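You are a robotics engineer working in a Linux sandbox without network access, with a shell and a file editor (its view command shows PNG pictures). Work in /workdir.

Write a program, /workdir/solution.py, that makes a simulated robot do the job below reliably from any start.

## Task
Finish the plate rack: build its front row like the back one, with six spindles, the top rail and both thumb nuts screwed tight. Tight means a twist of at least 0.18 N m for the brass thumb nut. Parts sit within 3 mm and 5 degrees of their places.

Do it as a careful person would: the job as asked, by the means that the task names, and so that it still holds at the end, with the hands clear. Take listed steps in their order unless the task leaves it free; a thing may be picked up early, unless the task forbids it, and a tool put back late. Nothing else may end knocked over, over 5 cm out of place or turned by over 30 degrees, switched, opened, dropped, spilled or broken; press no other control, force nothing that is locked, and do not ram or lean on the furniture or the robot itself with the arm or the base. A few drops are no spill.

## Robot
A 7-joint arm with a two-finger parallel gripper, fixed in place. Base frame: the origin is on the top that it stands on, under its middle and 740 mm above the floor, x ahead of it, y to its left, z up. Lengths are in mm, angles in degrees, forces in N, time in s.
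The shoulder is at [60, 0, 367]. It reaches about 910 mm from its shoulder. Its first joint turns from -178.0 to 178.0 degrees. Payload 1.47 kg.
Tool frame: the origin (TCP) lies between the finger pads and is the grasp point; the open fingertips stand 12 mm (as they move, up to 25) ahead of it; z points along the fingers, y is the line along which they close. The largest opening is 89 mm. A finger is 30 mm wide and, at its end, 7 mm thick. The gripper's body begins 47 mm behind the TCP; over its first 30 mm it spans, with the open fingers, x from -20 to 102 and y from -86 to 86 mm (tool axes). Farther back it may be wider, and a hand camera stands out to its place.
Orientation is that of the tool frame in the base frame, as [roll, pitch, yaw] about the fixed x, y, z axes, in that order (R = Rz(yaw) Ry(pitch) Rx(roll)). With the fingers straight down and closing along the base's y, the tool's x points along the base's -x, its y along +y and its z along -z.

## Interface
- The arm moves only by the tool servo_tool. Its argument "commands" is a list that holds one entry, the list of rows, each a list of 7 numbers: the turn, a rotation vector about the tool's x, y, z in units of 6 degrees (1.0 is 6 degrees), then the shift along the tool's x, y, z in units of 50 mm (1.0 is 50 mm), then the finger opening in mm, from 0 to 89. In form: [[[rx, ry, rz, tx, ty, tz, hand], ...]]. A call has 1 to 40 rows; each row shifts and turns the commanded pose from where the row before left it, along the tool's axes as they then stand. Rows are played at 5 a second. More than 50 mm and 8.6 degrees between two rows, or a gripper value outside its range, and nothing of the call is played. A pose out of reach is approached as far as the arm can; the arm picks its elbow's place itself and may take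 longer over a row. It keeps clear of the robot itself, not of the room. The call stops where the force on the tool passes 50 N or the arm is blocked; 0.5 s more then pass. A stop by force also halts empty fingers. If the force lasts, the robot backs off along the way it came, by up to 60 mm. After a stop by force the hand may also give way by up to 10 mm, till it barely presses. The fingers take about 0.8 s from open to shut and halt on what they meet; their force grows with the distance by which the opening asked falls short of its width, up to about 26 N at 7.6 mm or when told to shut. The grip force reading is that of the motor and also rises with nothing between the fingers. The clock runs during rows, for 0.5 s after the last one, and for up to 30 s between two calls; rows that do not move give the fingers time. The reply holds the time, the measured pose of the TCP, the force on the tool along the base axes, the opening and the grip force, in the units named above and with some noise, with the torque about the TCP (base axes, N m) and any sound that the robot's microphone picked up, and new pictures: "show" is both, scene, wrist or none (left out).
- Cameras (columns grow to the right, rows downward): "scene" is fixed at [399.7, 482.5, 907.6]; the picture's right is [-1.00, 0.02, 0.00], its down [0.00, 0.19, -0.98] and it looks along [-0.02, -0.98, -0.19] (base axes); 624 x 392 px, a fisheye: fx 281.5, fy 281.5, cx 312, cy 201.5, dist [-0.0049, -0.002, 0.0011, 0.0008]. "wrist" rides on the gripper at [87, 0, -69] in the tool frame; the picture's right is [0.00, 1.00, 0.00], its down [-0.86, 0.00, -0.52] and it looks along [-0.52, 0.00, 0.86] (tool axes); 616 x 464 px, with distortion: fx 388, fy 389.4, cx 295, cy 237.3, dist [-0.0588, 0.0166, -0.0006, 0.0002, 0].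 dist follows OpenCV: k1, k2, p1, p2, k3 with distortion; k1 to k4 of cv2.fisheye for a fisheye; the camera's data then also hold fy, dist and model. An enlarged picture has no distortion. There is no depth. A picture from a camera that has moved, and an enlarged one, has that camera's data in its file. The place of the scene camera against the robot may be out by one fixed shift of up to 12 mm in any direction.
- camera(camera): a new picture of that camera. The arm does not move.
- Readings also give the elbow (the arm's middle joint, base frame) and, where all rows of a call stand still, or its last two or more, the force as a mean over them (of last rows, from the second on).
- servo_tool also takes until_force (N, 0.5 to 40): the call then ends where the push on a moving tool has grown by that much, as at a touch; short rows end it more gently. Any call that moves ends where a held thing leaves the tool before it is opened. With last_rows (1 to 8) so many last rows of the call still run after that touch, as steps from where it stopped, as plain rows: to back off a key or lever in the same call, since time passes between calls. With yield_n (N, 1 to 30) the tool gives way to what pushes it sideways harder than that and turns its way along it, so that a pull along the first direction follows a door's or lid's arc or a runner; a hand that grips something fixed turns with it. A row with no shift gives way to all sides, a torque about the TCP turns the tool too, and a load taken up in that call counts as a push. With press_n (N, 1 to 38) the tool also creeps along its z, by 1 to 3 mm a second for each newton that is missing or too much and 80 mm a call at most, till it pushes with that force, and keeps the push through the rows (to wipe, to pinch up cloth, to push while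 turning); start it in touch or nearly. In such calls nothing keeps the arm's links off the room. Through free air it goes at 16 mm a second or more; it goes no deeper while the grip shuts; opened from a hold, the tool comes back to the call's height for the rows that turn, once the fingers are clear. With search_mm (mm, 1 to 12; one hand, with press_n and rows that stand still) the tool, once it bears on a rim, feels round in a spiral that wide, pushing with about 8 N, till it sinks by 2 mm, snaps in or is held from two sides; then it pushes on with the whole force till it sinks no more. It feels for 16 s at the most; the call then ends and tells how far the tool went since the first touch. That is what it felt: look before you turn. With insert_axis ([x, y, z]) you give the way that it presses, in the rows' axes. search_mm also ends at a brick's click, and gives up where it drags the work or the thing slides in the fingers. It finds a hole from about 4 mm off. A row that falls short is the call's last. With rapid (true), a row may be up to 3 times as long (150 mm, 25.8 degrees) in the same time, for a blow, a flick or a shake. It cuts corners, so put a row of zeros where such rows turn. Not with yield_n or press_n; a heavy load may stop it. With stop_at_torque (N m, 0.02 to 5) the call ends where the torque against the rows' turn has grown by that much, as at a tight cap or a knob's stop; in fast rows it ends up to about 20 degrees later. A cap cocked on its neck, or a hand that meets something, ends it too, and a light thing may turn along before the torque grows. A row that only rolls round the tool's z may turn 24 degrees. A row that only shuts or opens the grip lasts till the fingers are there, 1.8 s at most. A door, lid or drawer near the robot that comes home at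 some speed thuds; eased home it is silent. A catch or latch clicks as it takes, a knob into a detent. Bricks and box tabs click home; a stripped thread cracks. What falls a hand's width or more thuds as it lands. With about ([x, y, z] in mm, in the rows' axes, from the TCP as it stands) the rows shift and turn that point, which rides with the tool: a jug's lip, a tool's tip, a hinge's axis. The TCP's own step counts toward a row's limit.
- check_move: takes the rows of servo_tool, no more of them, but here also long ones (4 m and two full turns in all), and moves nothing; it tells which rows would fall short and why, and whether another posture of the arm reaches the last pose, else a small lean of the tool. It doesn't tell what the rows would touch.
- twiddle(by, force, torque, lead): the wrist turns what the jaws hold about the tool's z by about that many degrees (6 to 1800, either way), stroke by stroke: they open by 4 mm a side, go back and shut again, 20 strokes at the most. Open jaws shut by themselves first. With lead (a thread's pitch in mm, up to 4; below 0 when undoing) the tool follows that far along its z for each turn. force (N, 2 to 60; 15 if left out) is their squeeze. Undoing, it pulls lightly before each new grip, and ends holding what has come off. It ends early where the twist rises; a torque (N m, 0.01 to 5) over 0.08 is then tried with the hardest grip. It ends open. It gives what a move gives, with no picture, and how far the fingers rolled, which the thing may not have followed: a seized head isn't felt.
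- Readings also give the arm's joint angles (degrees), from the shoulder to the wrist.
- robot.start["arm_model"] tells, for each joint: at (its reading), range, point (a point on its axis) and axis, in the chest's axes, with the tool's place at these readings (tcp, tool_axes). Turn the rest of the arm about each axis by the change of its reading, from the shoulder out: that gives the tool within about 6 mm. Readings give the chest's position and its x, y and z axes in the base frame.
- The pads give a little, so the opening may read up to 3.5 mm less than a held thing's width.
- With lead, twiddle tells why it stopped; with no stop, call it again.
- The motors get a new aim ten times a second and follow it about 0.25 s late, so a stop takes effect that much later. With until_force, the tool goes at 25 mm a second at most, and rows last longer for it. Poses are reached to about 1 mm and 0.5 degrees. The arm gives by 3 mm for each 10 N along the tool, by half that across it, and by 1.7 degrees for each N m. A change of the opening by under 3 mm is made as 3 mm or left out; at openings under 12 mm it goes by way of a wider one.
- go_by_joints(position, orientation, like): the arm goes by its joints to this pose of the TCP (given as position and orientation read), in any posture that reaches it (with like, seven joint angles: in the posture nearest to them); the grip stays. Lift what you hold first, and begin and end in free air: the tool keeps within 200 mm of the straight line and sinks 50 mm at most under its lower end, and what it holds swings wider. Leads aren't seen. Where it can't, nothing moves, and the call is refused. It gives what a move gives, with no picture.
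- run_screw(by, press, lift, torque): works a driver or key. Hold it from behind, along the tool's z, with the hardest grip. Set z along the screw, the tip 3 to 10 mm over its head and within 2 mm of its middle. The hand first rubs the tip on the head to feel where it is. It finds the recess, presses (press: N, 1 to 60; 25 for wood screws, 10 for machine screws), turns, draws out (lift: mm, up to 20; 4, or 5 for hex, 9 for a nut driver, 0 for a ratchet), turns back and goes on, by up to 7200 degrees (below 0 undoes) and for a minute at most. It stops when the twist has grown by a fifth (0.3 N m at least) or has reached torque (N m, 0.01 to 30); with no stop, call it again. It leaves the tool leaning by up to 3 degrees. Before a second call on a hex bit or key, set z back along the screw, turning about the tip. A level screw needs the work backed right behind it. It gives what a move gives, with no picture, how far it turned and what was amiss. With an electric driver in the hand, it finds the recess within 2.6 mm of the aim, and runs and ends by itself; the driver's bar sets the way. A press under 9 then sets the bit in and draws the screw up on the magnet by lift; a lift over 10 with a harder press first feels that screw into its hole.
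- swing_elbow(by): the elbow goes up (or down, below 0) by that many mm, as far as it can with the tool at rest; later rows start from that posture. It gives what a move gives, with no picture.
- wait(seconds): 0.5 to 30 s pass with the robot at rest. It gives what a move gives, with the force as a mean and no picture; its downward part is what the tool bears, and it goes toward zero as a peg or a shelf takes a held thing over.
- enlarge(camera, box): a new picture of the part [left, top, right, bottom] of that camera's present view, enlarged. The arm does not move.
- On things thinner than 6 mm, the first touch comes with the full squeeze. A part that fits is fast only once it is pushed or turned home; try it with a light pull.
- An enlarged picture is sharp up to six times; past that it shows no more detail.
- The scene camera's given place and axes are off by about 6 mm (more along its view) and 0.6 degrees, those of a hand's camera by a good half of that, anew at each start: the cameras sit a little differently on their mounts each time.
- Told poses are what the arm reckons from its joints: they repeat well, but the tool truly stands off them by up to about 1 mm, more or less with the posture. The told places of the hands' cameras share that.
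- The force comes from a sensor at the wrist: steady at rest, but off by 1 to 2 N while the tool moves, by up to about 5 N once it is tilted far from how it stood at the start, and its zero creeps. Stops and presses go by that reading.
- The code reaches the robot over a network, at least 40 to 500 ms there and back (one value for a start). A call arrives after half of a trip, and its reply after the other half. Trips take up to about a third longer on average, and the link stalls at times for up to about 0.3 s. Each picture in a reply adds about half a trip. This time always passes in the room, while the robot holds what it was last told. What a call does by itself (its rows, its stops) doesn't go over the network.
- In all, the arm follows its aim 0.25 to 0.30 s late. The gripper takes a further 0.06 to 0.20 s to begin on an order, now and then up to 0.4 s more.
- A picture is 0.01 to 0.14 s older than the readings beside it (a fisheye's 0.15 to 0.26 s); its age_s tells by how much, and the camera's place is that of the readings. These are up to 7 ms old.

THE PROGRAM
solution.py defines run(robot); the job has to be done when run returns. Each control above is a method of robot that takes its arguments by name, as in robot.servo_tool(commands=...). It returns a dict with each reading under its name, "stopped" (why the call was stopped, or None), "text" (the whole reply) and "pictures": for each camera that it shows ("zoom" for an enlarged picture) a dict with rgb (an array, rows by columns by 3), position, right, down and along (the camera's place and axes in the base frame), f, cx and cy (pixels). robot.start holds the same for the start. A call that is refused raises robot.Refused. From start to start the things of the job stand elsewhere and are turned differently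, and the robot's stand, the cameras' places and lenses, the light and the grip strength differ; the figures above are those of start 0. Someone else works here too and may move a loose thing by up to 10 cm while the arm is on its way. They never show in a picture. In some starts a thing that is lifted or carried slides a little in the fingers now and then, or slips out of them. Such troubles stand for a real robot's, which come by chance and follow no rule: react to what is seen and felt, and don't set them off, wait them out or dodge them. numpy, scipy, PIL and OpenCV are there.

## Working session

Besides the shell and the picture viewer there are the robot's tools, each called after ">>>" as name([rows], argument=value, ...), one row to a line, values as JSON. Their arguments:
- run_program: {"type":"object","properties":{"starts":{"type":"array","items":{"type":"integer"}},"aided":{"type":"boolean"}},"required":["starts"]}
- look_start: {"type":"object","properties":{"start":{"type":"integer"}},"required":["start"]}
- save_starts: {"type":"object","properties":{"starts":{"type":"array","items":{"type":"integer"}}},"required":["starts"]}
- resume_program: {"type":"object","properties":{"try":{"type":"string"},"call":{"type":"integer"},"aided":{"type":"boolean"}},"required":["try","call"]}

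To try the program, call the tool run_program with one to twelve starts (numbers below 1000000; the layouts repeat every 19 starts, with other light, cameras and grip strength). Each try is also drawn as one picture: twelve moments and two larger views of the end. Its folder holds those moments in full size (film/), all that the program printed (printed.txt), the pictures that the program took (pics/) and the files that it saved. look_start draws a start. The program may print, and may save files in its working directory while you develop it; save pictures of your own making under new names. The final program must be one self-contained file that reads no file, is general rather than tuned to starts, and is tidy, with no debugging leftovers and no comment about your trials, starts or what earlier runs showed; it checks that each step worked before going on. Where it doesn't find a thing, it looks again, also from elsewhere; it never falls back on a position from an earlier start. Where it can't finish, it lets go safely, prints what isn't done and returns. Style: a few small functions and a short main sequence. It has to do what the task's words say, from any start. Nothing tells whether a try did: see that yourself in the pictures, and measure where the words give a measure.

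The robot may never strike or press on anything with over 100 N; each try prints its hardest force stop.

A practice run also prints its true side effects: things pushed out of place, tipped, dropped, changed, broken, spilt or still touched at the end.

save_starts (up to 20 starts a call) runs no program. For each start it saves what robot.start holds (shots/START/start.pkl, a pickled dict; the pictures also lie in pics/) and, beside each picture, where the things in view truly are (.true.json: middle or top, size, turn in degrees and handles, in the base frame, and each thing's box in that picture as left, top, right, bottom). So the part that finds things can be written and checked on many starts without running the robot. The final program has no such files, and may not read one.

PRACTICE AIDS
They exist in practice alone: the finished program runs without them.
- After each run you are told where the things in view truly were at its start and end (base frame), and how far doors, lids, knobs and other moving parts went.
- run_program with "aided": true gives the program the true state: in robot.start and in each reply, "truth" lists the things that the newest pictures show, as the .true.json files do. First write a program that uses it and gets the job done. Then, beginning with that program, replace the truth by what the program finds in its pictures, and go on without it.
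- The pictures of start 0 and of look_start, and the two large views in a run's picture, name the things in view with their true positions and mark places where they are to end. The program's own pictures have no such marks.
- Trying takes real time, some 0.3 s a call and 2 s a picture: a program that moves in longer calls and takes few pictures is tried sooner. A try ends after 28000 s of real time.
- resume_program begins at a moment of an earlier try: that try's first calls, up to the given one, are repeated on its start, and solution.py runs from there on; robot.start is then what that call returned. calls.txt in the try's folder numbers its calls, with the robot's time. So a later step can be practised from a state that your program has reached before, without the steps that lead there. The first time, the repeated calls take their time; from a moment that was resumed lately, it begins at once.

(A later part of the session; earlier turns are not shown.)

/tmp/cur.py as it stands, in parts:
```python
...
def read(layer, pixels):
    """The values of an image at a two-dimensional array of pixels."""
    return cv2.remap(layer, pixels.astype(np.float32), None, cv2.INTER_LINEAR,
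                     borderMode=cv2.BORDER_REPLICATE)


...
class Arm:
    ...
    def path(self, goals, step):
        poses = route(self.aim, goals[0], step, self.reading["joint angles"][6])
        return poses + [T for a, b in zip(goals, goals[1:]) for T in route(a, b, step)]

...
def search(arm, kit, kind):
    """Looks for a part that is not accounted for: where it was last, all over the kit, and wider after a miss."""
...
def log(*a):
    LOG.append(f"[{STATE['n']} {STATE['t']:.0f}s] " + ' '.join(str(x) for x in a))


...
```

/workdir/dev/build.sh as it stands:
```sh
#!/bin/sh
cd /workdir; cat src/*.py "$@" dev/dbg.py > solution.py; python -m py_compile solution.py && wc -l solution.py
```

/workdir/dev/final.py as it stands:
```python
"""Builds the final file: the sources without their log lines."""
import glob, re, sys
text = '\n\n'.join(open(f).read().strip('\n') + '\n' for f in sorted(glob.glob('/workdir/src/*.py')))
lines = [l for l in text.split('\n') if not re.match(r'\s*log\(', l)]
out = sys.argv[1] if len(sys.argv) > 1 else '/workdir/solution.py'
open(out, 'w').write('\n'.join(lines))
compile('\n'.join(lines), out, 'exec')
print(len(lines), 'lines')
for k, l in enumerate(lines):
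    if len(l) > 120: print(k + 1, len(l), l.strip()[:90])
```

```bash
cd /workdir; cut -c1-220 runs/089_start329/log.txt
```

```text
[8 1069s] recheck marks 6
[8 1069s] recheck 6 0.02 [0.  0.1 0. ] [0. 0. 0.]
[21 1087s] search thumb nut [-212. -423.    0.] 4 [[-212.0, -423.0, -5.0], [-212.0, -423.0, 2.0], [-214.0, -423.0, 9.0], [-214.0, -423.0, 17.0]]
[34 1105s] fallen thumb nut 0.68 1.25 tilt 180.0 
[34 1105s]   supported True
[35 1111s] regrasp options 384 1152
[35 1111s] low transfer 1
[38 1111s] regrasp 12.7 step [ 0.  0. 20.] leans [0, 70] roll -0.0 tip at [-10.    0.   13.5] rest [-240.2  -14.4   39.6] 110 [  0.  43. -15.] [-79.  73. 132.]
[49 1157s] low transfer 1
[54 1175s] lowered thumb nut True -0.5 [0.0, 0.6, 1.1]
[70 1197s] search thumb nut [-240.  -14.    0.] 4 [[-240.0, -5.0, 33.0], [-239.0, -5.0, 25.0], [-239.0, -5.0, 17.0], [-146.0, -61.0, 186.0]]
[84 1217s] fallen thumb nut 0.65 1.17 tilt 111.9 
[84 1217s]   supported True
[85 1225s] regrasp options 349 140
[85 1225s] low transfer 1
[88 1225s] regrasp 14.6 step [ 0.  0. 20.] leans [0, 52] roll -10.0 tip at [ 1.8  1.  22. ] rest [-245.7 -157.4    7.8] 60 [ 6. 41. 62.] [-91.  42. 136.]
[96 1258s] low transfer 1
[99 1271s] lowered thumb nut True 1.6 [0.0, 1.0, 1.2]
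[119 1293s] search thumb nut [-246. -157.    0.] 4 [[-244.0, -160.0, 9.0], [-244.0, -160.0, 17.0], [-244.0, -159.0, 2.0], [-246.0, -160.0, 25.0]]
[132 1311s] fallen thumb nut 0.81 1.51 tilt 0.0 
[132 1311s]   supported True
[135 1319s] option thumb nut 0 0.05 margin 4 r 664.0 lean -0.0 roll -0.0 at [0. 0. 2.] span 593.0 [ 0. 48. 19.]
[138 1320s] option thumb nut 0 0.05 margin 4 r 664.0 lean -0.0 roll -0.0 at [0. 0. 2.] span 593.0 [ 0. 48. 19.]
[141 1331s] hover thumb nut 0.85 [ 0.3 -0.2 -0. ]
[150 1347s]   ! servo_tool ['play', 'move', 'put_on_top'] stopped in row 14: the held thing left the tool; the commanded pose is now the measured on {'heard': 'thud'} [261.4, 512.2, 257.5] 0.0 
[150 1347s] TROUBLE the fingers are empty [-106.  -89.  244.] []
[158 1353s] recheck marks 6
[158 1353s] recheck 6 0.03 [-0. -0.  0.] [ 0.  0. -0.]
[160 1355s] recheck marks 6
[160 1355s] recheck 6 0.03 [-0.1  0.   0. ] [ 0.  0. -0.]
[174 1371s] search thumb nut [-105.  -89.    0.] 4 [[-148.0, -61.0, 196.0], [-146.0, -59.0, 186.0], [-36.0, -270.0, -5.0], [-146.0, 61.0, 186.0]]
[186 1389s] fallen thumb nut 0.71 1.23 tilt 91.8 
[186 1389s]   supported True
[187 1395s] regrasp options 336 1008
[187 1395s] low transfer 1
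[190 1395s] regrasp 11.2 step [ 0.  0. 20.] leans [-15, -47] roll 0.0 tip at [-4.8  0.  22.4] rest [-133.6 -156.2    7.7] 60 [44. 22. 55.] [-124.   31.  -25.]
[198 1432s] low transfer 1
[202 1450s] lowered thumb nut True 2.1 [0.0, 1.6, 1.3]
[221 1474s] search thumb nut [-134. -156.    0.] 4 [[-131.0, -158.0, 9.0], [-132.0, -158.0, 17.0], [-131.0, -158.0, 2.0], [-132.0, -158.0, 25.0]]
[233 1491s] fallen thumb nut 0.78 1.46 tilt 0.0 
[233 1491s]   supported True
[236 1499s] option thumb nut 0 0.03 margin 4 r 554.0 lean 0.0 roll -0.0 at [-0.  0.  2.] span 485.0 [ 0. 30. 16.]
[239 1500s] option thumb nut 0 0.03 margin 4 r 554.0 lean 0.0 roll -0.0 at [-0.  0.  2.] span 485.0 [ 0. 30. 16.]
[242 1511s] hover thumb nut 0.85 [ 0.3  0.3 -0. ]
[249 1525s] held thumb nut 0.94 [-0.2  0.  -0.3] [ 0.  -0.3  0. ] 
[250 1525s] socket 0.65 [-0.3 -0.5  0. ]
[256 1535s] lowered thumb nut True 0.2 [-1.1, 1.3, 1.5]
[259 1538s] confirm thumb nut 0.9 [-0.2 -0.3  0. ] 
[268 1607s]   ! twiddle ['screw', 'screw_down', 'persist']  {'fingers rolled': '1060.0'} [288.8, 258.4, 224.4] 38.3 
[271 1677s]   ! twiddle ['screw', 'screw_down', 'persist']  {'fingers rolled': '1080.0'} [289.3, 258.6, 221.4] 38.9 
[273 1720s]   ! twiddle ['screw', 'screw_down', 'persist'] the twist at the wrist rose to the torque asked for {'fingers rolled': '242.0'} [288.4, 258.5, 218.8] 39.3 
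[278 1756s]   ! twiddle ['screw', 'screw_down', 'persist']  {'fingers rolled': '240.0'} [289.0, 257.6, 220.9] 39.3 
```

```bash
cd /workdir; cp -r src dev/src_v15; python dev/final.py dev/final_v15.py; sh dev/build.sh; cd dev; cat t142.py; OMP_NUM_THREADS=1 timeout 300 python t142.py 2>&1 | tail -50 | cut -c1-200
```

```text
1854 lines
1979 solution.py
import glob,re,os,collections
tot=collections.Counter(); n=0; rows=[]
for d in sorted(glob.glob('runs/0[3-9]*')):
    if not os.path.exists(d+'/log.txt'): continue
    L=open(d+'/log.txt').read().split('\n')
    if any(' DROP ' in l for l in L) or not any('calib' in l for l in L): continue
    n+=1; kind=None; how=None
    for l in L:
        m=re.search(r'hover (spindle|top rail|thumb nut)',l)
        if m: kind,how=m[1],'take'
        if re.search(r'\] regrasp [\d.]',l): how='regrasp'
        m2=re.search(r'fallen (spindle|top rail|thumb nut)',l)
        if m2: kind=m2[1]
        if m or re.search(r'\] regrasp [\d.]',l): tot[kind,how,'n']+=1
        if 'TROUBLE the fingers are empty' in l:
            tot[kind,how,'drop']+=1
            if kind=='spindle': rows.append(d[5:]+' '+l[:150])
print(n); [print(k,v) for k,v in sorted(tot.items())]; print('\n'.join(rows))
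0
```

```bash
cd /workdir; cat > dev/t152.py <<'EOF'
import glob,re,os
for d in sorted(glob.glob('runs/0[3-9]*')):
    if not os.path.exists(d+'/log.txt'): continue
    L=open(d+'/log.txt').read().split('\n')
    if any(' DROP ' in l for l in L) or not any('calib' in l for l in L): continue
    kind=None; how=None
    for i,l in enumerate(L):
        m=re.search(r'hover (spindle|top rail|thumb nut)',l)
        if m: kind,how=m[1],'take'
        if re.search(r'\] regrasp [\d.]',l): how='regrasp'
        m2=re.search(r'fallen (spindle|top rail|thumb nut)',l)
        if m2: kind=m2[1]
        if 'TROUBLE the fingers are empty' in l and kind=='thumb nut':
            s=next((x for x in L[i:] if 'search thumb nut' in x),'')
            f=next((x for x in L[i:] if 'fallen thumb nut' in x),'')
            fin='built' in open(d+'/printed.txt').read()
            print(d[5:],how,re.search(r'empty (\[.*?\])',l)[1],'->',s.split(' 4 ')[-1][:26],f.split('tilt')[1][:6] if f else '',fin)
EOF
python dev/t152.py
```

```text
030_start47 take [-217. -122.  245.] -> [[-279.0, -97.0, 9.0], [-2  47.5  True
035_start124 take [ 240. -141.   32.] -> [[176.0, -132.0, 9.0], [17  0.4 t True
035_start127 take [-183. -111.  242.] -> [[-106.0, -178.0, 9.0], [-  177.8 True
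035_start128 take [-253. -160.   90.] -> [[-258.0, -160.0, 9.0], [-  3.5 t True
035_start130 take [-240. -150.   27.] -> [[-176.0, -131.0, 17.0], [  2.3 t True
042_start122 take [ 246. -141.   84.] -> [[243.0, -149.0, 17.0], [2  0.9 t True
045_start143 take [-222. -152.  181.] -> [[-234.0, -184.0, 9.0], [-  178.5 True
045_start143 regrasp [232. -20. 128.] -> [[241.0, -3.0, 33.0], [243  42.8  True
045_start144 take [-192. -109.  245.] -> [[-267.0, -153.0, 17.0], [  4.6 t True
045_start144 take [-253. -157.   93.] -> [[-266.0, -153.0, 9.0], [-  5.9 t True
045_start146 take [-234. -169.   27.] -> [[-177.0, -135.0, 17.0], [  1.9 t True
046_start160 take [ 243. -143.   31.] -> [[155.0, -118.0, 9.0], [15  2.0 t False
046_start170 take [ 244. -144.   93.] -> [[240.0, -153.0, 9.0], [24  2.8 t False
046_start170 take [ 245. -142.   32.] -> [[143.0, -140.0, 9.0], [14  2.7 t False
053_start176 take [-244. -144.   72.] -> [[-241.0, -148.0, 9.0], [-  1.1 t False
053_start176 take [236. -77. 233.] -> [[147.0, 60.0, 186.0], [14  60.6  False
053_start179 take [ 244. -142.   31.] -> [[149.0, -118.0, 17.0], [1  1.2 t True
053_start179 regrasp [ 253. -147.  189.] -> [[272.0, -72.0, 9.0], [272  42.5  True
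054_start189 take [273. -86. 233.] -> [[261.0, -111.0, 9.0], [26  1.4 t True
054_start190 take [-240. -146.   30.] -> [[-166.0, -119.0, 17.0], [  3.3 t True
072_start251 take [-239. -146.   83.] -> [[-240.0, -149.0, 9.0], [-  4.9 t True
072_start256 take [ 240. -140.   31.] -> [[176.0, -120.0, 9.0], [17  7.5 t True
085_start307 take [-235. -151.   29.] -> [[-164.0, -111.0, 17.0], [  0.0  True
086_start313 take [-240. -160.   31.] -> [[-270.0, -122.0, 9.0], [-  0.0  True
086_start314 take [ 239. -141.   92.] -> [[242.0, -149.0, 17.0], [2  0.0  True
086_start320 take [ 239. -139.   90.] -> [[241.0, -149.0, 9.0], [24  0.0  True
086_start320 take [ 151. -109.  245.] -> [[157.0, -181.0, 2.0], [15  180.0 True
086_start320 regrasp [-242.  -65.  135.] -> [[-248.0, -33.0, 9.0], [-2  66.4  True
086_start320 regrasp [-213. -145.  136.] -> [[-171.0, -120.0, 9.0], [-  180.0 True
086_start320 regrasp [ 136. -153.  274.] -> [[109.0, -279.0, -5.0], [1  180.0 True
086_start320 regrasp [-245.  -66.  138.] -> [[-146.0, -60.0, 186.0], [  89.9  True
086_start320 regrasp [-247. -152.  165.] -> [[-260.0, -167.0, 2.0], [-  180.0 True
086_start320 regrasp [-260. -175.  231.] -> [[-145.0, -60.0, 186.0], [  88.7  True
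```

>>> run_program(starts=[335,336,337,338,339,340,341,342,343,344,345,346], aided=false)

```text
start 335: the program ran to its end; ended at 1063 s after 581 calls; force stops 0; side effects: none; picture: runs/090_start335/film.png
truly, at the start (base frame, mm): plate rack middle [582.0, 87.0, 231.0], turned 87.0 degrees; maple spindle middle [644.0, -157.0, 220.0], turned 87.0 degrees; maple spindle middle [574.0, -153.0, 220.0], turned 87.0 degrees; maple spindle middle [504.0, -149.0, 220.0], turned 87.0 degrees; maple spindle middle [669.0, 323.0, 220.0], turned 87.0 degrees; maple spindle middle [599.0, 326.0, 220.0], turned 87.0 degrees; maple spindle middle [529.0, 330.0, 220.0], turned 87.0 degrees; walnut top rail middle [737.0, 79.0, 153.0], turned 87.0 degrees; brass thumb nut middle [710.0, -177.0, 142.0], turned 154.0 degrees; brass thumb nut middle [744.0, 319.0, 142.0], turned 87.0 degrees; cup hinge middle [380.0, -283.0, 142.0], turned 92.0 degrees; cup hinge middle [430.0, -285.0, 142.0], turned 85.0 degrees; cup hinge middle [328.0, -287.0, 142.0], turned 93.0 degrees; cup hinge middle [433.0, -358.0, 142.0], turned 88.0 degrees; cup hinge middle [381.0, -361.0, 142.0], turned 91.0 degrees; cup hinge middle [330.0, -359.0, 142.0], turned 85.0 degrees
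truly, at the end (base frame, mm): plate rack middle [581.0, 87.0, 231.0], turned 87.0 degrees; maple spindle middle [638.0, 21.0, 224.0], turned 132.0 degrees; maple spindle middle [640.0, 63.0, 224.0], turned 132.0 degrees; maple spindle middle [636.0, -21.0, 224.0], turned 70.0 degrees; maple spindle middle [644.0, 147.0, 224.0], turned 87.0 degrees; maple spindle middle [642.0, 105.0, 224.0], turned 87.0 degrees; maple spindle middle [646.0, 189.0, 224.0], turned 72.0 degrees; walnut top rail middle [641.0, 84.0, 303.0], turned 87.0 degrees; brass thumb nut middle [634.0, -63.0, 320.0], turned 150.0 degrees; brass thumb nut middle [649.0, 231.0, 320.0], turned 97.0 degrees; plate rack kit board middle [617.0, 85.0, 139.0], turned 87.0 degrees
Trouble: the fingers are empty.
Trouble: the fingers are empty.
The front row is built and both thumb nuts are tight.
end 581 1063.1

start 336: the program ran to its end; ended at 942 s after 466 calls; force stops 0; side effects: none; picture: runs/090_start336/film.png
truly, at the start (base frame, mm): plate rack middle [589.0, 2.0, 111.0], turned -134.0 degrees; maple spindle middle [701.0, 227.0, 100.0], turned -134.0 degrees; maple spindle middle [751.0, 179.0, 100.0], turned -134.0 degrees; maple spindle middle [802.0, 130.0, 100.0], turned -134.0 degrees; maple spindle middle [369.0, -120.0, 100.0], turned -134.0 degrees; maple spindle middle [419.0, -168.0, 100.0], turned -134.0 degrees; maple spindle middle [470.0, -217.0, 100.0], turned -134.0 degrees; walnut top rail middle [477.0, 109.0, 33.0], turned -134.0 degrees; brass thumb nut middle [629.0, 288.0, 22.0], turned 123.0 degrees; brass thumb nut middle [315.0, -68.0, 22.0], turned -134.0 degrees; plate rack kit board middle [564.0, 26.0, 19.0], turned -134.0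 degrees
truly, at the end (base frame, mm): plate rack middle [589.0, 1.0, 111.0], turned -134.0 degrees; maple spindle middle [589.0, 88.0, 104.0], turned -146.0 degrees; maple spindle middle [560.0, 58.0, 104.0], turned -162.0 degrees; maple spindle middle [618.0, 119.0, 104.0], turned 124.0 degrees; maple spindle middle [502.0, -3.0, 104.0], turned -119.0 degrees; maple spindle middle [531.0, 28.0, 104.0], turned -103.0 degrees; maple spindle middle [473.0, -33.0, 104.0], turned -103.0 degrees; walnut top rail middle [546.0, 43.0, 183.0], turned -134.0 degrees; brass thumb nut middle [647.0, 149.0, 200.0], turned 101.0 degrees; brass thumb nut middle [444.0, -63.0, 200.0], turned -125.0 degrees; plate rack kit board middle [564.0, 26.0, 19.0], turned -134.0 degrees
The front row is built and both thumb nuts are tight.
end 466 942.2

start 337: the program ran to its end; ended at 869 s after 467 calls; force stops 0; side effects: none; picture: runs/090_start337/film.png
truly, at the start (base frame, mm): plate rack middle [467.0, -317.0, 111.0], turned -179.0 degrees; maple spindle middle [707.0, -240.0, 100.0], turned -179.0 degrees; maple spindle middle [707.0, -310.0, 100.0], turned -179.0 degrees; maple spindle middle [708.0, -379.0, 100.0], turned -179.0 degrees; maple spindle middle [227.0, -245.0, 100.0], turned -179.0 degrees; maple spindle middle [227.0, -315.0, 100.0], turned -179.0 degrees; maple spindle middle [228.0, -385.0, 100.0], turned -179.0 degrees; walnut top rail middle [466.0, -162.0, 33.0], turned -179.0 degrees; brass thumb nut middle [724.0, -155.0, 22.0], turned -76.0 degrees; brass thumb nut middle [226.0, -170.0, 22.0], turned -179.0 degrees
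truly, at the end (base frame, mm): plate rack middle [467.0, -318.0, 111.0], turned -179.0 degrees; maple spindle middle [529.0, -257.0, 104.0], turned 150.0 degrees; maple spindle middle [487.0, -258.0, 104.0], turned 151.0 degrees; maple spindle middle [571.0, -257.0, 104.0], turned 151.0 degrees; maple spindle middle [403.0, -258.0, 104.0], turned -164.0 degrees; maple spindle middle [445.0, -258.0, 104.0], turned -165.0 degrees; maple spindle middle [361.0, -259.0, 104.0], turned -165.0 degrees; walnut top rail middle [466.0, -258.0, 183.0], turned -179.0 degrees; brass thumb nut middle [613.0, -256.0, 200.0], turned -94.0 degrees; brass thumb nut middle [319.0, -259.0, 200.0], turned -151.0 degrees; plate rack kit board middle [467.0, -282.0, 19.0], turned -179.0 degrees
Trouble: the spindle does not sit in its place.
The front row is built and both thumb nuts are tight.
end 467 869.3

start 338: the program ran to its end; ended at 1143 s after 516 calls; force stops 0; side effects: none; picture: runs/090_start338/film.png
truly, at the start (base frame, mm): plate rack middle [585.0, 88.0, 231.0], turned 87.0 degrees; maple spindle middle [646.0, -156.0, 220.0], turned 87.0 degrees; maple spindle middle [576.0, -152.0, 220.0], turned 87.0 degrees; maple spindle middle [506.0, -148.0, 220.0], turned 87.0 degrees; maple spindle middle [674.0, 323.0, 220.0], turned 87.0 degrees; maple spindle middle [604.0, 327.0, 220.0], turned 87.0 degrees; maple spindle middle [534.0, 331.0, 220.0], turned 87.0 degrees; walnut top rail middle [740.0, 79.0, 153.0], turned 87.0 degrees; brass thumb nut middle [721.0, -161.0, 142.0], turned 87.0 degrees; brass thumb nut middle [749.0, 319.0, 142.0], turned 87.0 degrees; cup hinge middle [380.0, -283.0, 142.0], turned 92.0 degrees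; cup hinge middle [328.0, -287.0, 142.0], turned 93.0 degrees; cup hinge middle [430.0, -285.0, 142.0], turned 85.0 degrees; cup hinge middle [381.0, -362.0, 142.0], turned 91.0 degrees; cup hinge middle [330.0, -360.0, 142.0], turned 85.0 degrees; cup hinge middle [433.0, -358.0, 142.0], turned 88.0 degrees
truly, at the end (base frame, mm): plate rack middle [585.0, 88.0, 231.0], turned 87.0 degrees; maple spindle middle [641.0, 21.0, 224.0], turned 131.0 degrees; maple spindle middle [644.0, 63.0, 224.0], turned 131.0 degrees; maple spindle middle [639.0, -21.0, 224.0], turned 72.0 degrees; maple spindle middle [649.0, 147.0, 224.0], turned 86.0 degrees; maple spindle middle [646.0, 105.0, 224.0], turned 86.0 degrees; maple spindle middle [651.0, 189.0, 224.0], turned 71.0 degrees; walnut top rail middle [645.0, 83.0, 303.0], turned 87.0 degrees; brass thumb nut middle [636.0, -63.0, 320.0], turned 80.0 degrees; brass thumb nut middle [654.0, 231.0, 320.0], turned 92.0 degrees; plate rack kit board middle [620.0, 86.0, 139.0], turned 87.0 degrees
Trouble: the arm was stopped: out of reach, approached as far as the arm can.
Trouble: the spindle does not sit in its place.
Trouble: the spindle does not sit in its place.
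The front row is built and both thumb nuts are tight.
end 516 1143.2

start 339: the program ran to its end; ended at 909 s after 468 calls; force stops 0; side effects: none; picture: runs/090_start339/film.png
truly, at the start (base frame, mm): plate rack middle [550.0, 68.0, 111.0], turned -135.0 degrees; maple spindle middle [665.0, 292.0, 100.0], turned -135.0 degrees; maple spindle middle [714.0, 243.0, 100.0], turned -135.0 degrees; maple spindle middle [764.0, 194.0, 100.0], turned -135.0 degrees; maple spindle middle [328.0, -50.0, 100.0], turned -135.0 degrees; maple spindle middle [378.0, -99.0, 100.0], turned -135.0 degrees; maple spindle middle [427.0, -148.0, 100.0], turned -135.0 degrees; walnut top rail middle [439.0, 177.0, 33.0], turned -135.0 degrees; brass thumb nut middle [611.0, 345.0, 22.0], turned -135.0 degrees; brass thumb nut middle [274.0, 3.0, 22.0], turned -135.0 degrees; plate rack kit board middle [525.0, 93.0, 19.0], turned -135.0 degrees
truly, at the end (base frame, mm): plate rack middle [549.0, 68.0, 111.0], turned -135.0 degrees; maple spindle middle [550.0, 155.0, 104.0], turned -165.0 degrees; maple spindle middle [521.0, 125.0, 104.0], turned -162.0 degrees; maple spindle middle [580.0, 185.0, 104.0], turned -148.0 degrees; maple spindle middle [462.0, 66.0, 104.0], turned -121.0 degrees; maple spindle middle [491.0, 95.0, 104.0], turned -120.0 degrees; maple spindle middle [433.0, 36.0, 104.0], turned -120.0 degrees; walnut top rail middle [506.0, 110.0, 183.0], turned -135.0 degrees; brass thumb nut middle [609.0, 215.0, 200.0], turned -154.0 degrees; brass thumb nut middle [403.0, 6.0, 200.0], turned -108.0 degrees; plate rack kit board middle [525.0, 93.0, 19.0], turned -135.0 degrees
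The front row is built and both thumb nuts are tight.
end 468 909.3

start 340: the program ran to its end; ended at 960 s after 494 calls; force stops 0; side effects: none; picture: runs/090_start340/film.png
truly, at the start (base frame, mm): plate rack middle [414.0, 417.0, 111.0], turned -89.0 degrees; maple spindle middle [335.0, 656.0, 100.0], turned -89.0 degrees; maple spindle middle [405.0, 657.0, 100.0], turned -89.0 degrees; maple spindle middle [475.0, 658.0, 100.0], turned -89.0 degrees; maple spindle middle [343.0, 176.0, 100.0], turned -89.0 degrees; maple spindle middle [413.0, 177.0, 100.0], turned -89.0 degrees; maple spindle middle [483.0, 178.0, 100.0], turned -89.0 degrees; walnut top rail middle [259.0, 415.0, 33.0], turned -89.0 degrees; brass thumb nut middle [276.0, 636.0, 22.0], turned 37.0 degrees; brass thumb nut middle [268.0, 175.0, 22.0], turned -89.0 degrees; plate rack kit board middle [379.0, 417.0, 19.0], turned -89.0 degrees
truly, at the end (base frame, mm): plate rack middle [413.0, 417.0, 111.0], turned -89.0 degrees; maple spindle middle [352.0, 479.0, 104.0], turned -104.0 degrees; maple spindle middle [353.0, 438.0, 104.0], turned -11.0 degrees; maple spindle middle [352.0, 521.0, 104.0], turned -117.0 degrees; maple spindle middle [353.0, 353.0, 104.0], turned -77.0 degrees; maple spindle middle [353.0, 395.0, 104.0], turned -75.0 degrees; maple spindle middle [354.0, 311.0, 104.0], turned -59.0 degrees; walnut top rail middle [353.0, 417.0, 183.0], turned -90.0 degrees; brass thumb nut middle [351.0, 563.0, 200.0], turned 16.0 degrees; brass thumb nut middle [354.0, 269.0, 200.0], turned -80.0 degrees; plate rack kit board middle [379.0, 417.0, 19.0], turned -89.0 degrees
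Trouble: the fingers are empty.
The front row is built and both thumb nuts are tight.
end 494 960.3

start 341: the program ran to its end; ended at 1031 s after 485 calls; force stops 0; side effects: none; picture: runs/090_start341/film.png
truly, at the start (base frame, mm): plate rack middle [344.0, 158.0, 111.0], turned -89.0 degrees; maple spindle middle [266.0, 398.0, 100.0], turned -89.0 degrees; maple spindle middle [336.0, 398.0, 100.0], turned -89.0 degrees; maple spindle middle [406.0, 399.0, 100.0], turned -89.0 degrees; maple spindle middle [271.0, -82.0, 100.0], turned -89.0 degrees; maple spindle middle [341.0, -82.0, 100.0], turned -89.0 degrees; maple spindle middle [411.0, -81.0, 100.0], turned -89.0 degrees; walnut top rail middle [189.0, 157.0, 33.0], turned -89.0 degrees; brass thumb nut middle [198.0, 412.0, 22.0], turned 54.0 degrees; brass thumb nut middle [196.0, -83.0, 22.0], turned -89.0 degrees; cup hinge middle [520.0, 535.0, 22.0], turned -94.0 degrees; plate rack kit board middle [309.0, 158.0, 19.0], turned -89.0 degrees; cup hinge middle [517.0, 608.0, 22.0], turned -92.0 degrees; cup hinge middle [570.0, 533.0, 22.0], turned -88.0 degrees; bored cabinet door middle [275.0, 750.0, 10.0], turned -90.0 degrees; cup hinge middle [569.0, 612.0, 22.0], turned -89.0 degrees
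truly, at the end (base frame, mm): plate rack middle [341.0, 157.0, 111.0], turned -90.0 degrees; maple spindle middle [281.0, 220.0, 104.0], turned -104.0 degrees; maple spindle middle [281.0, 178.0, 104.0], turned -104.0 degrees; maple spindle middle [281.0, 262.0, 104.0], turned -90.0 degrees; maple spindle middle [282.0, 94.0, 104.0], turned -45.0 degrees; maple spindle middle [282.0, 136.0, 104.0], turned -45.0 degrees; maple spindle middle [282.0, 52.0, 104.0], turned -30.0 degrees; walnut top rail middle [282.0, 157.0, 183.0], turned -90.0 degrees; brass thumb nut middle [281.0, 304.0, 200.0], turned 37.0 degrees; brass thumb nut middle [282.0, 10.0, 200.0], turned -64.0 degrees; plate rack kit board middle [309.0, 158.0, 19.0], turned -89.0 degrees
The front row is built and both thumb nuts are tight.
end 485 1030.4

start 342: the program ran to its end; ended at 915 s after 457 calls; force stops 0; side effects: none; picture: runs/090_start342/film.png
truly, at the start (base frame, mm): plate rack middle [574.0, 78.0, 231.0], turned 90.0 degrees; maple spindle middle [648.0, -163.0, 220.0], turned 90.0 degrees; maple spindle middle [578.0, -162.0, 220.0], turned 90.0 degrees; maple spindle middle [508.0, -162.0, 220.0], turned 90.0 degrees; maple spindle middle [650.0, 317.0, 220.0], turned 90.0 degrees; maple spindle middle [580.0, 318.0, 220.0], turned 90.0 degrees; maple spindle middle [510.0, 318.0, 220.0], turned 90.0 degrees; walnut top rail middle [729.0, 77.0, 153.0], turned 90.0 degrees; brass thumb nut middle [723.0, -163.0, 142.0], turned 90.0 degrees; brass thumb nut middle [725.0, 317.0, 142.0], turned 90.0 degrees; cup hinge middle [430.0, -285.0, 142.0], turned 85.0 degrees; cup hinge middle [380.0, -283.0, 142.0], turned 92.0 degrees; cup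 hinge middle [328.0, -287.0, 142.0], turned 93.0 degrees; cup hinge middle [433.0, -358.0, 142.0], turned 88.0 degrees; cup hinge middle [381.0, -362.0, 142.0], turned 91.0 degrees; cup hinge middle [330.0, -360.0, 142.0], turned 85.0 degrees
truly, at the end (base frame, mm): plate rack middle [574.0, 78.0, 231.0], turned 90.0 degrees; maple spindle middle [634.0, 14.0, 224.0], turned 135.0 degrees; maple spindle middle [634.0, 56.0, 224.0], turned 134.0 degrees; maple spindle middle [633.0, -28.0, 224.0], turned 75.0 degrees; maple spindle middle [634.0, 140.0, 224.0], turned 90.0 degrees; maple spindle middle [634.0, 98.0, 224.0], turned 89.0 degrees; maple spindle middle [634.0, 182.0, 224.0], turned 89.0 degrees; walnut top rail middle [634.0, 77.0, 303.0], turned 90.0 degrees; brass thumb nut middle [633.0, -70.0, 320.0], turned 88.0 degrees; brass thumb nut middle [634.0, 224.0, 320.0], turned 72.0 degrees; plate rack kit board middle [609.0, 77.0, 139.0], turned 90.0 degrees
The front row is built and both thumb nuts are tight.
end 457 915.3

start 343: the program ran to its end; ended at 950 s after 454 calls; force stops 0; side effects: none; picture: runs/090_start343/film.png
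truly, at the start (base frame, mm): plate rack middle [562.0, 87.0, 231.0], turned 91.0 degrees; maple spindle middle [639.0, -152.0, 220.0], turned 91.0 degrees; maple spindle middle [569.0, -152.0, 220.0], turned 91.0 degrees; maple spindle middle [499.0, -153.0, 220.0], turned 91.0 degrees; maple spindle middle [635.0, 328.0, 220.0], turned 91.0 degrees; maple spindle middle [565.0, 327.0, 220.0], turned 91.0 degrees; maple spindle middle [495.0, 327.0, 220.0], turned 91.0 degrees; walnut top rail middle [717.0, 89.0, 153.0], turned 91.0 degrees; brass thumb nut middle [714.0, -151.0, 142.0], turned 91.0 degrees; brass thumb nut middle [710.0, 329.0, 142.0], turned 91.0 degrees; cup hinge middle [380.0, -283.0, 142.0], turned 92.0 degrees; cup hinge middle [430.0, -285.0, 142.0], turned 85.0 degrees; cup hinge middle [328.0, -287.0, 142.0], turned 93.0 degrees; plate rack kit board middle [597.0, 88.0, 139.0], turned 91.0 degrees; cup hinge middle [433.0, -358.0, 142.0], turned 88.0 degrees; cup hinge middle [381.0, -362.0, 142.0], turned 91.0 degrees
truly, at the end (base frame, mm): plate rack middle [562.0, 88.0, 231.0], turned 91.0 degrees; maple spindle middle [623.0, 26.0, 224.0], turned 136.0 degrees; maple spindle middle [622.0, 68.0, 224.0], turned 136.0 degrees; maple spindle middle [623.0, -16.0, 224.0], turned 76.0 degrees; maple spindle middle [621.0, 152.0, 224.0], turned 91.0 degrees; maple spindle middle [622.0, 110.0, 224.0], turned 91.0 degrees; maple spindle middle [621.0, 194.0, 224.0], turned 91.0 degrees; walnut top rail middle [623.0, 88.0, 303.0], turned 91.0 degrees; brass thumb nut middle [624.0, -58.0, 320.0], turned 86.0 degrees; brass thumb nut middle [620.0, 236.0, 320.0], turned 72.0 degrees; plate rack kit board middle [597.0, 88.0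, 139.0], turned 91.0 degrees
The front row is built and both thumb nuts are tight.
end 454 949.5

start 344: the program ran to its end; ended at 1126 s after 470 calls; force stops 0; side effects: none; picture: runs/090_start344/film.png
truly, at the start (base frame, mm): plate rack middle [358.0, 155.0, 111.0], turned -92.0 degrees; maple spindle middle [292.0, 398.0, 100.0], turned -92.0 degrees; maple spindle middle [362.0, 395.0, 100.0], turned -92.0 degrees; maple spindle middle [432.0, 393.0, 100.0], turned -92.0 degrees; maple spindle middle [275.0, -82.0, 100.0], turned -92.0 degrees; maple spindle middle [344.0, -84.0, 100.0], turned -92.0 degrees; maple spindle middle [414.0, -87.0, 100.0], turned -92.0 degrees; walnut top rail middle [203.0, 161.0, 33.0], turned -92.0 degrees; brass thumb nut middle [200.0, -79.0, 22.0], turned -92.0 degrees; plate rack kit board middle [323.0, 157.0, 19.0], turned -92.0 degrees
truly, at the end (base frame, mm): plate rack middle [357.0, 156.0, 111.0], turned -92.0 degrees; maple spindle middle [300.0, 221.0, 104.0], turned -106.0 degrees; maple spindle middle [298.0, 179.0, 104.0], turned -107.0 degrees; maple spindle middle [301.0, 263.0, 104.0], turned -92.0 degrees; maple spindle middle [295.0, 95.0, 104.0], turned -47.0 degrees; maple spindle middle [296.0, 137.0, 104.0], turned -48.0 degrees; maple spindle middle [293.0, 53.0, 104.0], turned -33.0 degrees; walnut top rail middle [297.0, 157.0, 183.0], turned -92.0 degrees; brass thumb nut middle [303.0, 305.0, 200.0], turned -123.0 degrees; brass thumb nut middle [291.0, 11.0, 200.0], turned -47.0 degrees; plate rack kit board middle [323.0, 157.0, 19.0], turned -92.0 degrees
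Trouble: the spindle does not sit in its place.
The front row is built and both thumb nuts are tight.
end 470 1125.8

start 345: the program ran to its end; ended at 989 s after 481 calls; force stops 0; side effects: none; picture: runs/090_start345/film.png
truly, at the start (base frame, mm): plate rack middle [350.0, 427.0, 111.0], turned -93.0 degrees; maple spindle middle [289.0, 670.0, 100.0], turned -93.0 degrees; maple spindle middle [359.0, 667.0, 100.0], turned -93.0 degrees; maple spindle middle [428.0, 663.0, 100.0], turned -93.0 degrees; maple spindle middle [262.0, 191.0, 100.0], turned -93.0 degrees; maple spindle middle [332.0, 187.0, 100.0], turned -93.0 degrees; maple spindle middle [402.0, 183.0, 100.0], turned -93.0 degrees; walnut top rail middle [196.0, 435.0, 33.0], turned -93.0 degrees; brass thumb nut middle [214.0, 674.0, 22.0], turned -93.0 degrees; brass thumb nut middle [188.0, 195.0, 22.0], turned -93.0 degrees; plate rack kit board middle [316.0, 429.0, 19.0], turned -93.0 degrees
truly, at the end (base frame, mm): plate rack middle [350.0, 426.0, 111.0], turned -93.0 degrees; maple spindle middle [293.0, 492.0, 104.0], turned -123.0 degrees; maple spindle middle [291.0, 450.0, 104.0], turned -123.0 degrees; maple spindle middle [296.0, 534.0, 104.0], turned -123.0 degrees; maple spindle middle [287.0, 366.0, 104.0], turned -93.0 degrees; maple spindle middle [289.0, 408.0, 104.0], turned -93.0 degrees; maple spindle middle [284.0, 324.0, 104.0], turned -79.0 degrees; walnut top rail middle [290.0, 430.0, 183.0], turned -93.0 degrees; brass thumb nut middle [298.0, 576.0, 200.0], turned -114.0 degrees; brass thumb nut middle [282.0, 282.0, 200.0], turned -82.0 degrees; plate rack kit board middle [316.0, 428.0, 19.0], turned -93.0 degrees
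The front row is built and both thumb nuts are tight.
end 481 988.6

start 346: the program ran to its end; ended at 926 s after 453 calls; force stops 0; side effects: none; picture: runs/090_start346/film.png
truly, at the start (base frame, mm): plate rack middle [583.0, 180.0, 231.0], turned 91.0 degrees; maple spindle middle [661.0, -59.0, 220.0], turned 91.0 degrees; maple spindle middle [591.0, -60.0, 220.0], turned 91.0 degrees; maple spindle middle [521.0, -61.0, 220.0], turned 91.0 degrees; maple spindle middle [655.0, 421.0, 220.0], turned 91.0 degrees; maple spindle middle [585.0, 420.0, 220.0], turned 91.0 degrees; maple spindle middle [515.0, 419.0, 220.0], turned 91.0 degrees; walnut top rail middle [738.0, 182.0, 153.0], turned 91.0 degrees; brass thumb nut middle [736.0, -58.0, 142.0], turned 91.0 degrees; brass thumb nut middle [730.0, 422.0, 142.0], turned 91.0 degrees
truly, at the end (base frame, mm): plate rack middle [583.0, 180.0, 231.0], turned 91.0 degrees; maple spindle middle [644.0, 117.0, 224.0], turned 121.0 degrees; maple spindle middle [644.0, 159.0, 224.0], turned 121.0 degrees; maple spindle middle [644.0, 75.0, 224.0], turned 76.0 degrees; maple spindle middle [643.0, 243.0, 224.0], turned 91.0 degrees; maple spindle middle [643.0, 201.0, 224.0], turned 75.0 degrees; maple spindle middle [642.0, 285.0, 224.0], turned 75.0 degrees; walnut top rail middle [644.0, 181.0, 303.0], turned 91.0 degrees; brass thumb nut middle [645.0, 33.0, 320.0], turned 93.0 degrees; brass thumb nut middle [642.0, 327.0, 320.0], turned 86.0 degrees; plate rack kit board middle [618.0, 180.0, 139.0], turned 91.0 degrees
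The front row is built and both thumb nuts are tight.
end 453 926.0
```

```bash
cd /workdir; for s in 337 338 344; do echo == $s; grep -n -B7 -A6 'TROUBLE' runs/090_start$s/log.txt | cut -c1-210 | grep -v 'recheck marks'; done
```

```text
== 337
15-[90 112s] HOLE free
16-[93 113s] option spindle 0 0.09 margin 4 r 693.0 lean 12.0 roll 0.0 at [ -7.   2. 131.] span 568.0 [ 2. 42. -8.]
17-[96 117s] hover spindle 0.76 [-0.6  0.3  0. ]
18-[118 138s] held spindle 0.77 [0.7] [ 1.  -0.3  0.3] 
19-[119 138s] socket 0.94 [ 0.2 -0.4  0. ]
20-[121 145s] lowered spindle True 0.2 [-0.3, -0.3, 0.2]
21-[124 148s] confirm spindle 0.53 [-4.6 -3.7  0. ] 
22:[124 148s] TROUBLE the spindle does not sit in its place [-64. -60. 225.] []
24-[133 154s] recheck 10 0.08 [-0.2  0.2 -0. ] [ 0.  0. -0.]
25-[149 172s] standing 0.64 [-4.5 -4.6 -0.1] 
26-[154 174s] HOLE free
27-[157 176s] option spindle 0 0.56 margin 4 r 760.0 lean 24.0 roll -0.0 at [-16.   9. 135.] span 590.0 [ 1. 31. -1.]
28-[160 182s] hover spindle 0.72 [-0.4 -0.1  0. ]
== 338
9-[66 120s] HOLE free
10-[69 122s] option spindle 0 0.02 margin 4 r 534.0 lean 0.0 roll 0.0 at [  1.   4. 131.] span 489.0 [-0. 60.  2.]
11-[72 130s] hover spindle 0.79 [-0.3 -0.1  0. ]
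12-[96 163s] held spindle 0.76 [0.7] [ 0.2 -0.2 -0.5] 
13-[97 163s] socket 0.94 [-0.3 -0.3  0. ]
14-[103 178s] lowered spindle True -0.8 [-0.6, 0.2, 0.5]
15-[106 182s] confirm spindle 0.65 [4.5 2.6 0. ] 
16:[106 182s] TROUBLE the spindle does not sit in its place [-23. -56. 226.] []
18-[113 189s] recheck 11 0.03 [-0.2  0.5  0. ] [0. 0. 0.]
19-[127 211s] standing 0.65 [ 5.1  2.4 -0.1] 
20-[132 216s] HOLE free
21-[135 218s] option spindle 0 0.02 margin 4 r 602.0 lean 0.0 roll 0.0 at [  1.   4. 131.] span 553.0 [-0. 66.  3.]
22-[138 224s] hover spindle 0.81 [-0.3 -0.2  0. ]
--
41-[254 393s] HOLE free
42-[257 395s] option spindle 0 0.08 margin 4 r 697.0 lean 12.0 roll -0.0 at [  4.  -7. 131.] span 590.0 [-0. 57.  1.]
43-[260 400s] hover spindle 0.76 [-0.6 -0.1  0. ]
44-[280 429s] held spindle 0.79 [0.6] [ 0.6 -0.2 -0.9] 
45-[281 429s] socket 0.95 [ 0.6 -0.3  0. ]
46-[283 438s] lowered spindle True -1.1 [1.0, -0.2, 0.1]
47-[286 441s] confirm spindle 0.61 [ 3.5 -3.2 -0. ] 
48:[286 441s] TROUBLE the spindle does not sit in its place [ 63. -62. 226.] []
50-[293 448s] recheck 7 0.06 [-0.1 -0.5  0. ] [ 0.  0. -0.]
51-[306 469s] standing 0.72 [ 4.1 -3.  -0.1] 
52-[311 474s] HOLE free
53-[314 476s] option spindle 0 0.01 margin 4 r 575.0 lean 0.0 roll -0.0 at [ -3.   3. 131.] span 527.0 [ 0. 64. -7.]
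54-[317 483s] hover spindle 0.81 [-0.4 -0.3  0. ]
== 344
15-[95 167s] HOLE free
16-[98 169s] option spindle 0 0.01 margin 4 r 457.0 lean 0.0 roll 0.0 at [  3.  -2. 131.] span 384.0 [-0. 37.  2.]
17-[101 175s] hover spindle 0.77 [-0.4  0.1  0. ]
18-[122 205s] held spindle 0.78 [0.8] [ 0.1  0.  -0.6] 
19-[123 205s] socket 0.94 [-0.  -0.5  0. ]
20-[126 216s] lowered spindle True -0.4 [0.1, 0.2, 1.6]
21-[129 220s] confirm spindle 0.73 [4.3 3.7 0.1] 
22:[129 220s] TROUBLE the spindle does not sit in its place [-60. -61. 226.] []
24-[136 228s] recheck 10 0.09 [ 0.4  0.2 -0. ] [0. 0. 0.]
25-[149 249s] standing 0.67 [ 4.8  3.9 -0.1] 
26-[154 254s] HOLE free
27-[157 256s] option spindle 0 0.01 margin 4 r 537.0 lean -0.0 roll -0.0 at [  3.  -3. 131.] span 464.0 [ 0. 44.  4.]
28-[160 264s] hover spindle 0.75 [0.1 0.  0. ]
```

```bash
cd /workdir; grep -E 'recheck [0-9]|twiddle|lowered (top|thumb)|confirm (top|thumb)' runs/090_start341/log.txt | cut -c1-200; for s in 335 340; do echo == $s; grep -E 'TROUBLE|fallen|regrasp|search' runs/090_start$s/log.txt | cut -c1-200; done
```

```text
[297 414s] recheck 6 0.09 [0.5 0.5 0. ] [0.  0.  0.1]
[316 442s] recheck 6 0.1 [-0.3 -0.1  0. ] [0. 0. 0.]
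[341 485s] lowered top rail True 29.5 [-0.1, -0.1, 0.1]
[347 494s] lowered top rail True 29.2 [-0.8, -1.2, 0.1]
[348 496s] lowered top rail True 28.4 [-1.1, -0.8, 0.6]
[357 511s] lowered top rail True 30.3 [-0.5, -0.6, 0.6]
[363 525s] lowered top rail True -1.5 [-0.8, -0.9, 0.5]
[366 529s] confirm top rail 0.61 [-0.8  1.2  0.1] 
[373 537s] recheck 6 0.06 [ 0.5 -0.2  0. ] [ 0.  0. -0.]
[393 578s] lowered thumb nut True 0.1 [-0.3, -0.3, 0.1]
[396 581s] confirm thumb nut 0.96 [ 0.6 -0.6  0.1] 
[404 652s]   ! twiddle ['screw', 'screw_down', 'persist']  {'fingers rolled': '1060.0'} [282.1, 304.1, 221.4] 38.3 
[410 726s]   ! twiddle ['screw', 'screw_down', 'persist']  {'fingers rolled': '1070.0'} [282.1, 303.8, 218.1] 38.9 
[416 751s]   ! twiddle ['screw', 'screw_down', 'persist'] the twist at the wrist rose to the torque asked for {'fingers rolled': '40.0'} [281.7, 304.4, 218.5] 38.3 
[422 771s]   ! twiddle ['screw', 'screw_down', 'persist'] the twist at the wrist rose to the torque asked for {'fingers rolled': '23.0'} [281.0, 303.8, 218.5] 39.2 
[429 777s] recheck 6 0.08 [ 0.2 -0.7  0. ] [0.  0.  0.1]
[449 818s] lowered thumb nut True 0.3 [-0.5, -0.6, -0.7]
[452 821s] confirm thumb nut 0.97 [-0.3 -0.2  0.1] 
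[460 895s]   ! twiddle ['screw', 'screw_down', 'persist']  {'fingers rolled': '990.0'} [284.0, 9.9, 222.4] 39.6 
[466 969s]   ! twiddle ['screw', 'screw_down', 'persist']  {'fingers rolled': '990.0'} [282.7, 10.3, 219.8] 39.6 
[471 1006s]   ! twiddle ['screw', 'screw_down', 'persist'] the twist at the wrist rose to the torque asked for {'fingers rolled': '194.0'} [282.8, 10.2, 217.8] 39.2 
[473 1020s]   ! twiddle ['screw', 'screw_down', 'persist'] the twist at the wrist rose to the torque asked for {'fingers rolled': '1.0'} [283.1, 9.7, 218.2] 38.3 
[480 1026s] recheck 6 0.1 [-0.3 -1.2  0. ] [ 0.   0.  -0.4]
== 335
[341 402s] TROUBLE the fingers are empty [  -4. -134.  201.] []
[365 428s] search top rail [  -3. -134.    0.] 4 [[-2.0, -141.0, 33.0], [-1.0, -143.0, 25.0], [-3.0, -143.0, 17.0], [-6.0, -145.0, 9.0]]
[378 455s] fallen top rail 0.83 0.82 tilt 0.0 
[422 533s] TROUBLE the fingers are empty [-253. -116.  187.] []
[449 562s] search thumb nut [-253. -116.    0.] 4 [[-253.0, -130.0, 9.0], [-253.0, -128.0, 17.0], [-254.0, -130.0, 2.0], [-253.0, -128.0, 25.0]]
[461 580s] fallen thumb nut 0.85 1.59 tilt 0.0 
== 340
[323 397s] TROUBLE the fingers are empty [ -29. -154.  225.] []
[350 427s] search top rail [ -29. -154.    0.] 4 [[-17.0, -165.0, 25.0], [-19.0, -164.0, 33.0], [-17.0, -165.0, 17.0], [-22.0, -168.0, 9.0]]
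[366 460s] fallen top rail 0.89 0.88 tilt 0.0 
```

```bash
cd /workdir; python dev/final.py; grep -n -E 'log\(|truth|open\(|pickle|import ' solution.py; cmp solution.py dev/final_v15.py && echo same; python -m pyflakes solution.py 2>&1 | head
```

```text
1854 lines
7:from contextlib import suppress
8:from itertools import combinations, product
10:import cv2
11:import numpy as np
12:from scipy import ndimage
13:from scipy.optimize import least_squares
14:from scipy.spatial import cKDTree
15:from scipy.spatial.transform import Rotation
144:        self.light = np.log(self.rgb @ np.float32([0.5, 0.4, 0.1]) + 12)
145:        self.tint = np.log(cv2.GaussianBlur(self.rgb, (0, 0), 0.7) + 12)
same
python3.13: No module named pyflakes
```

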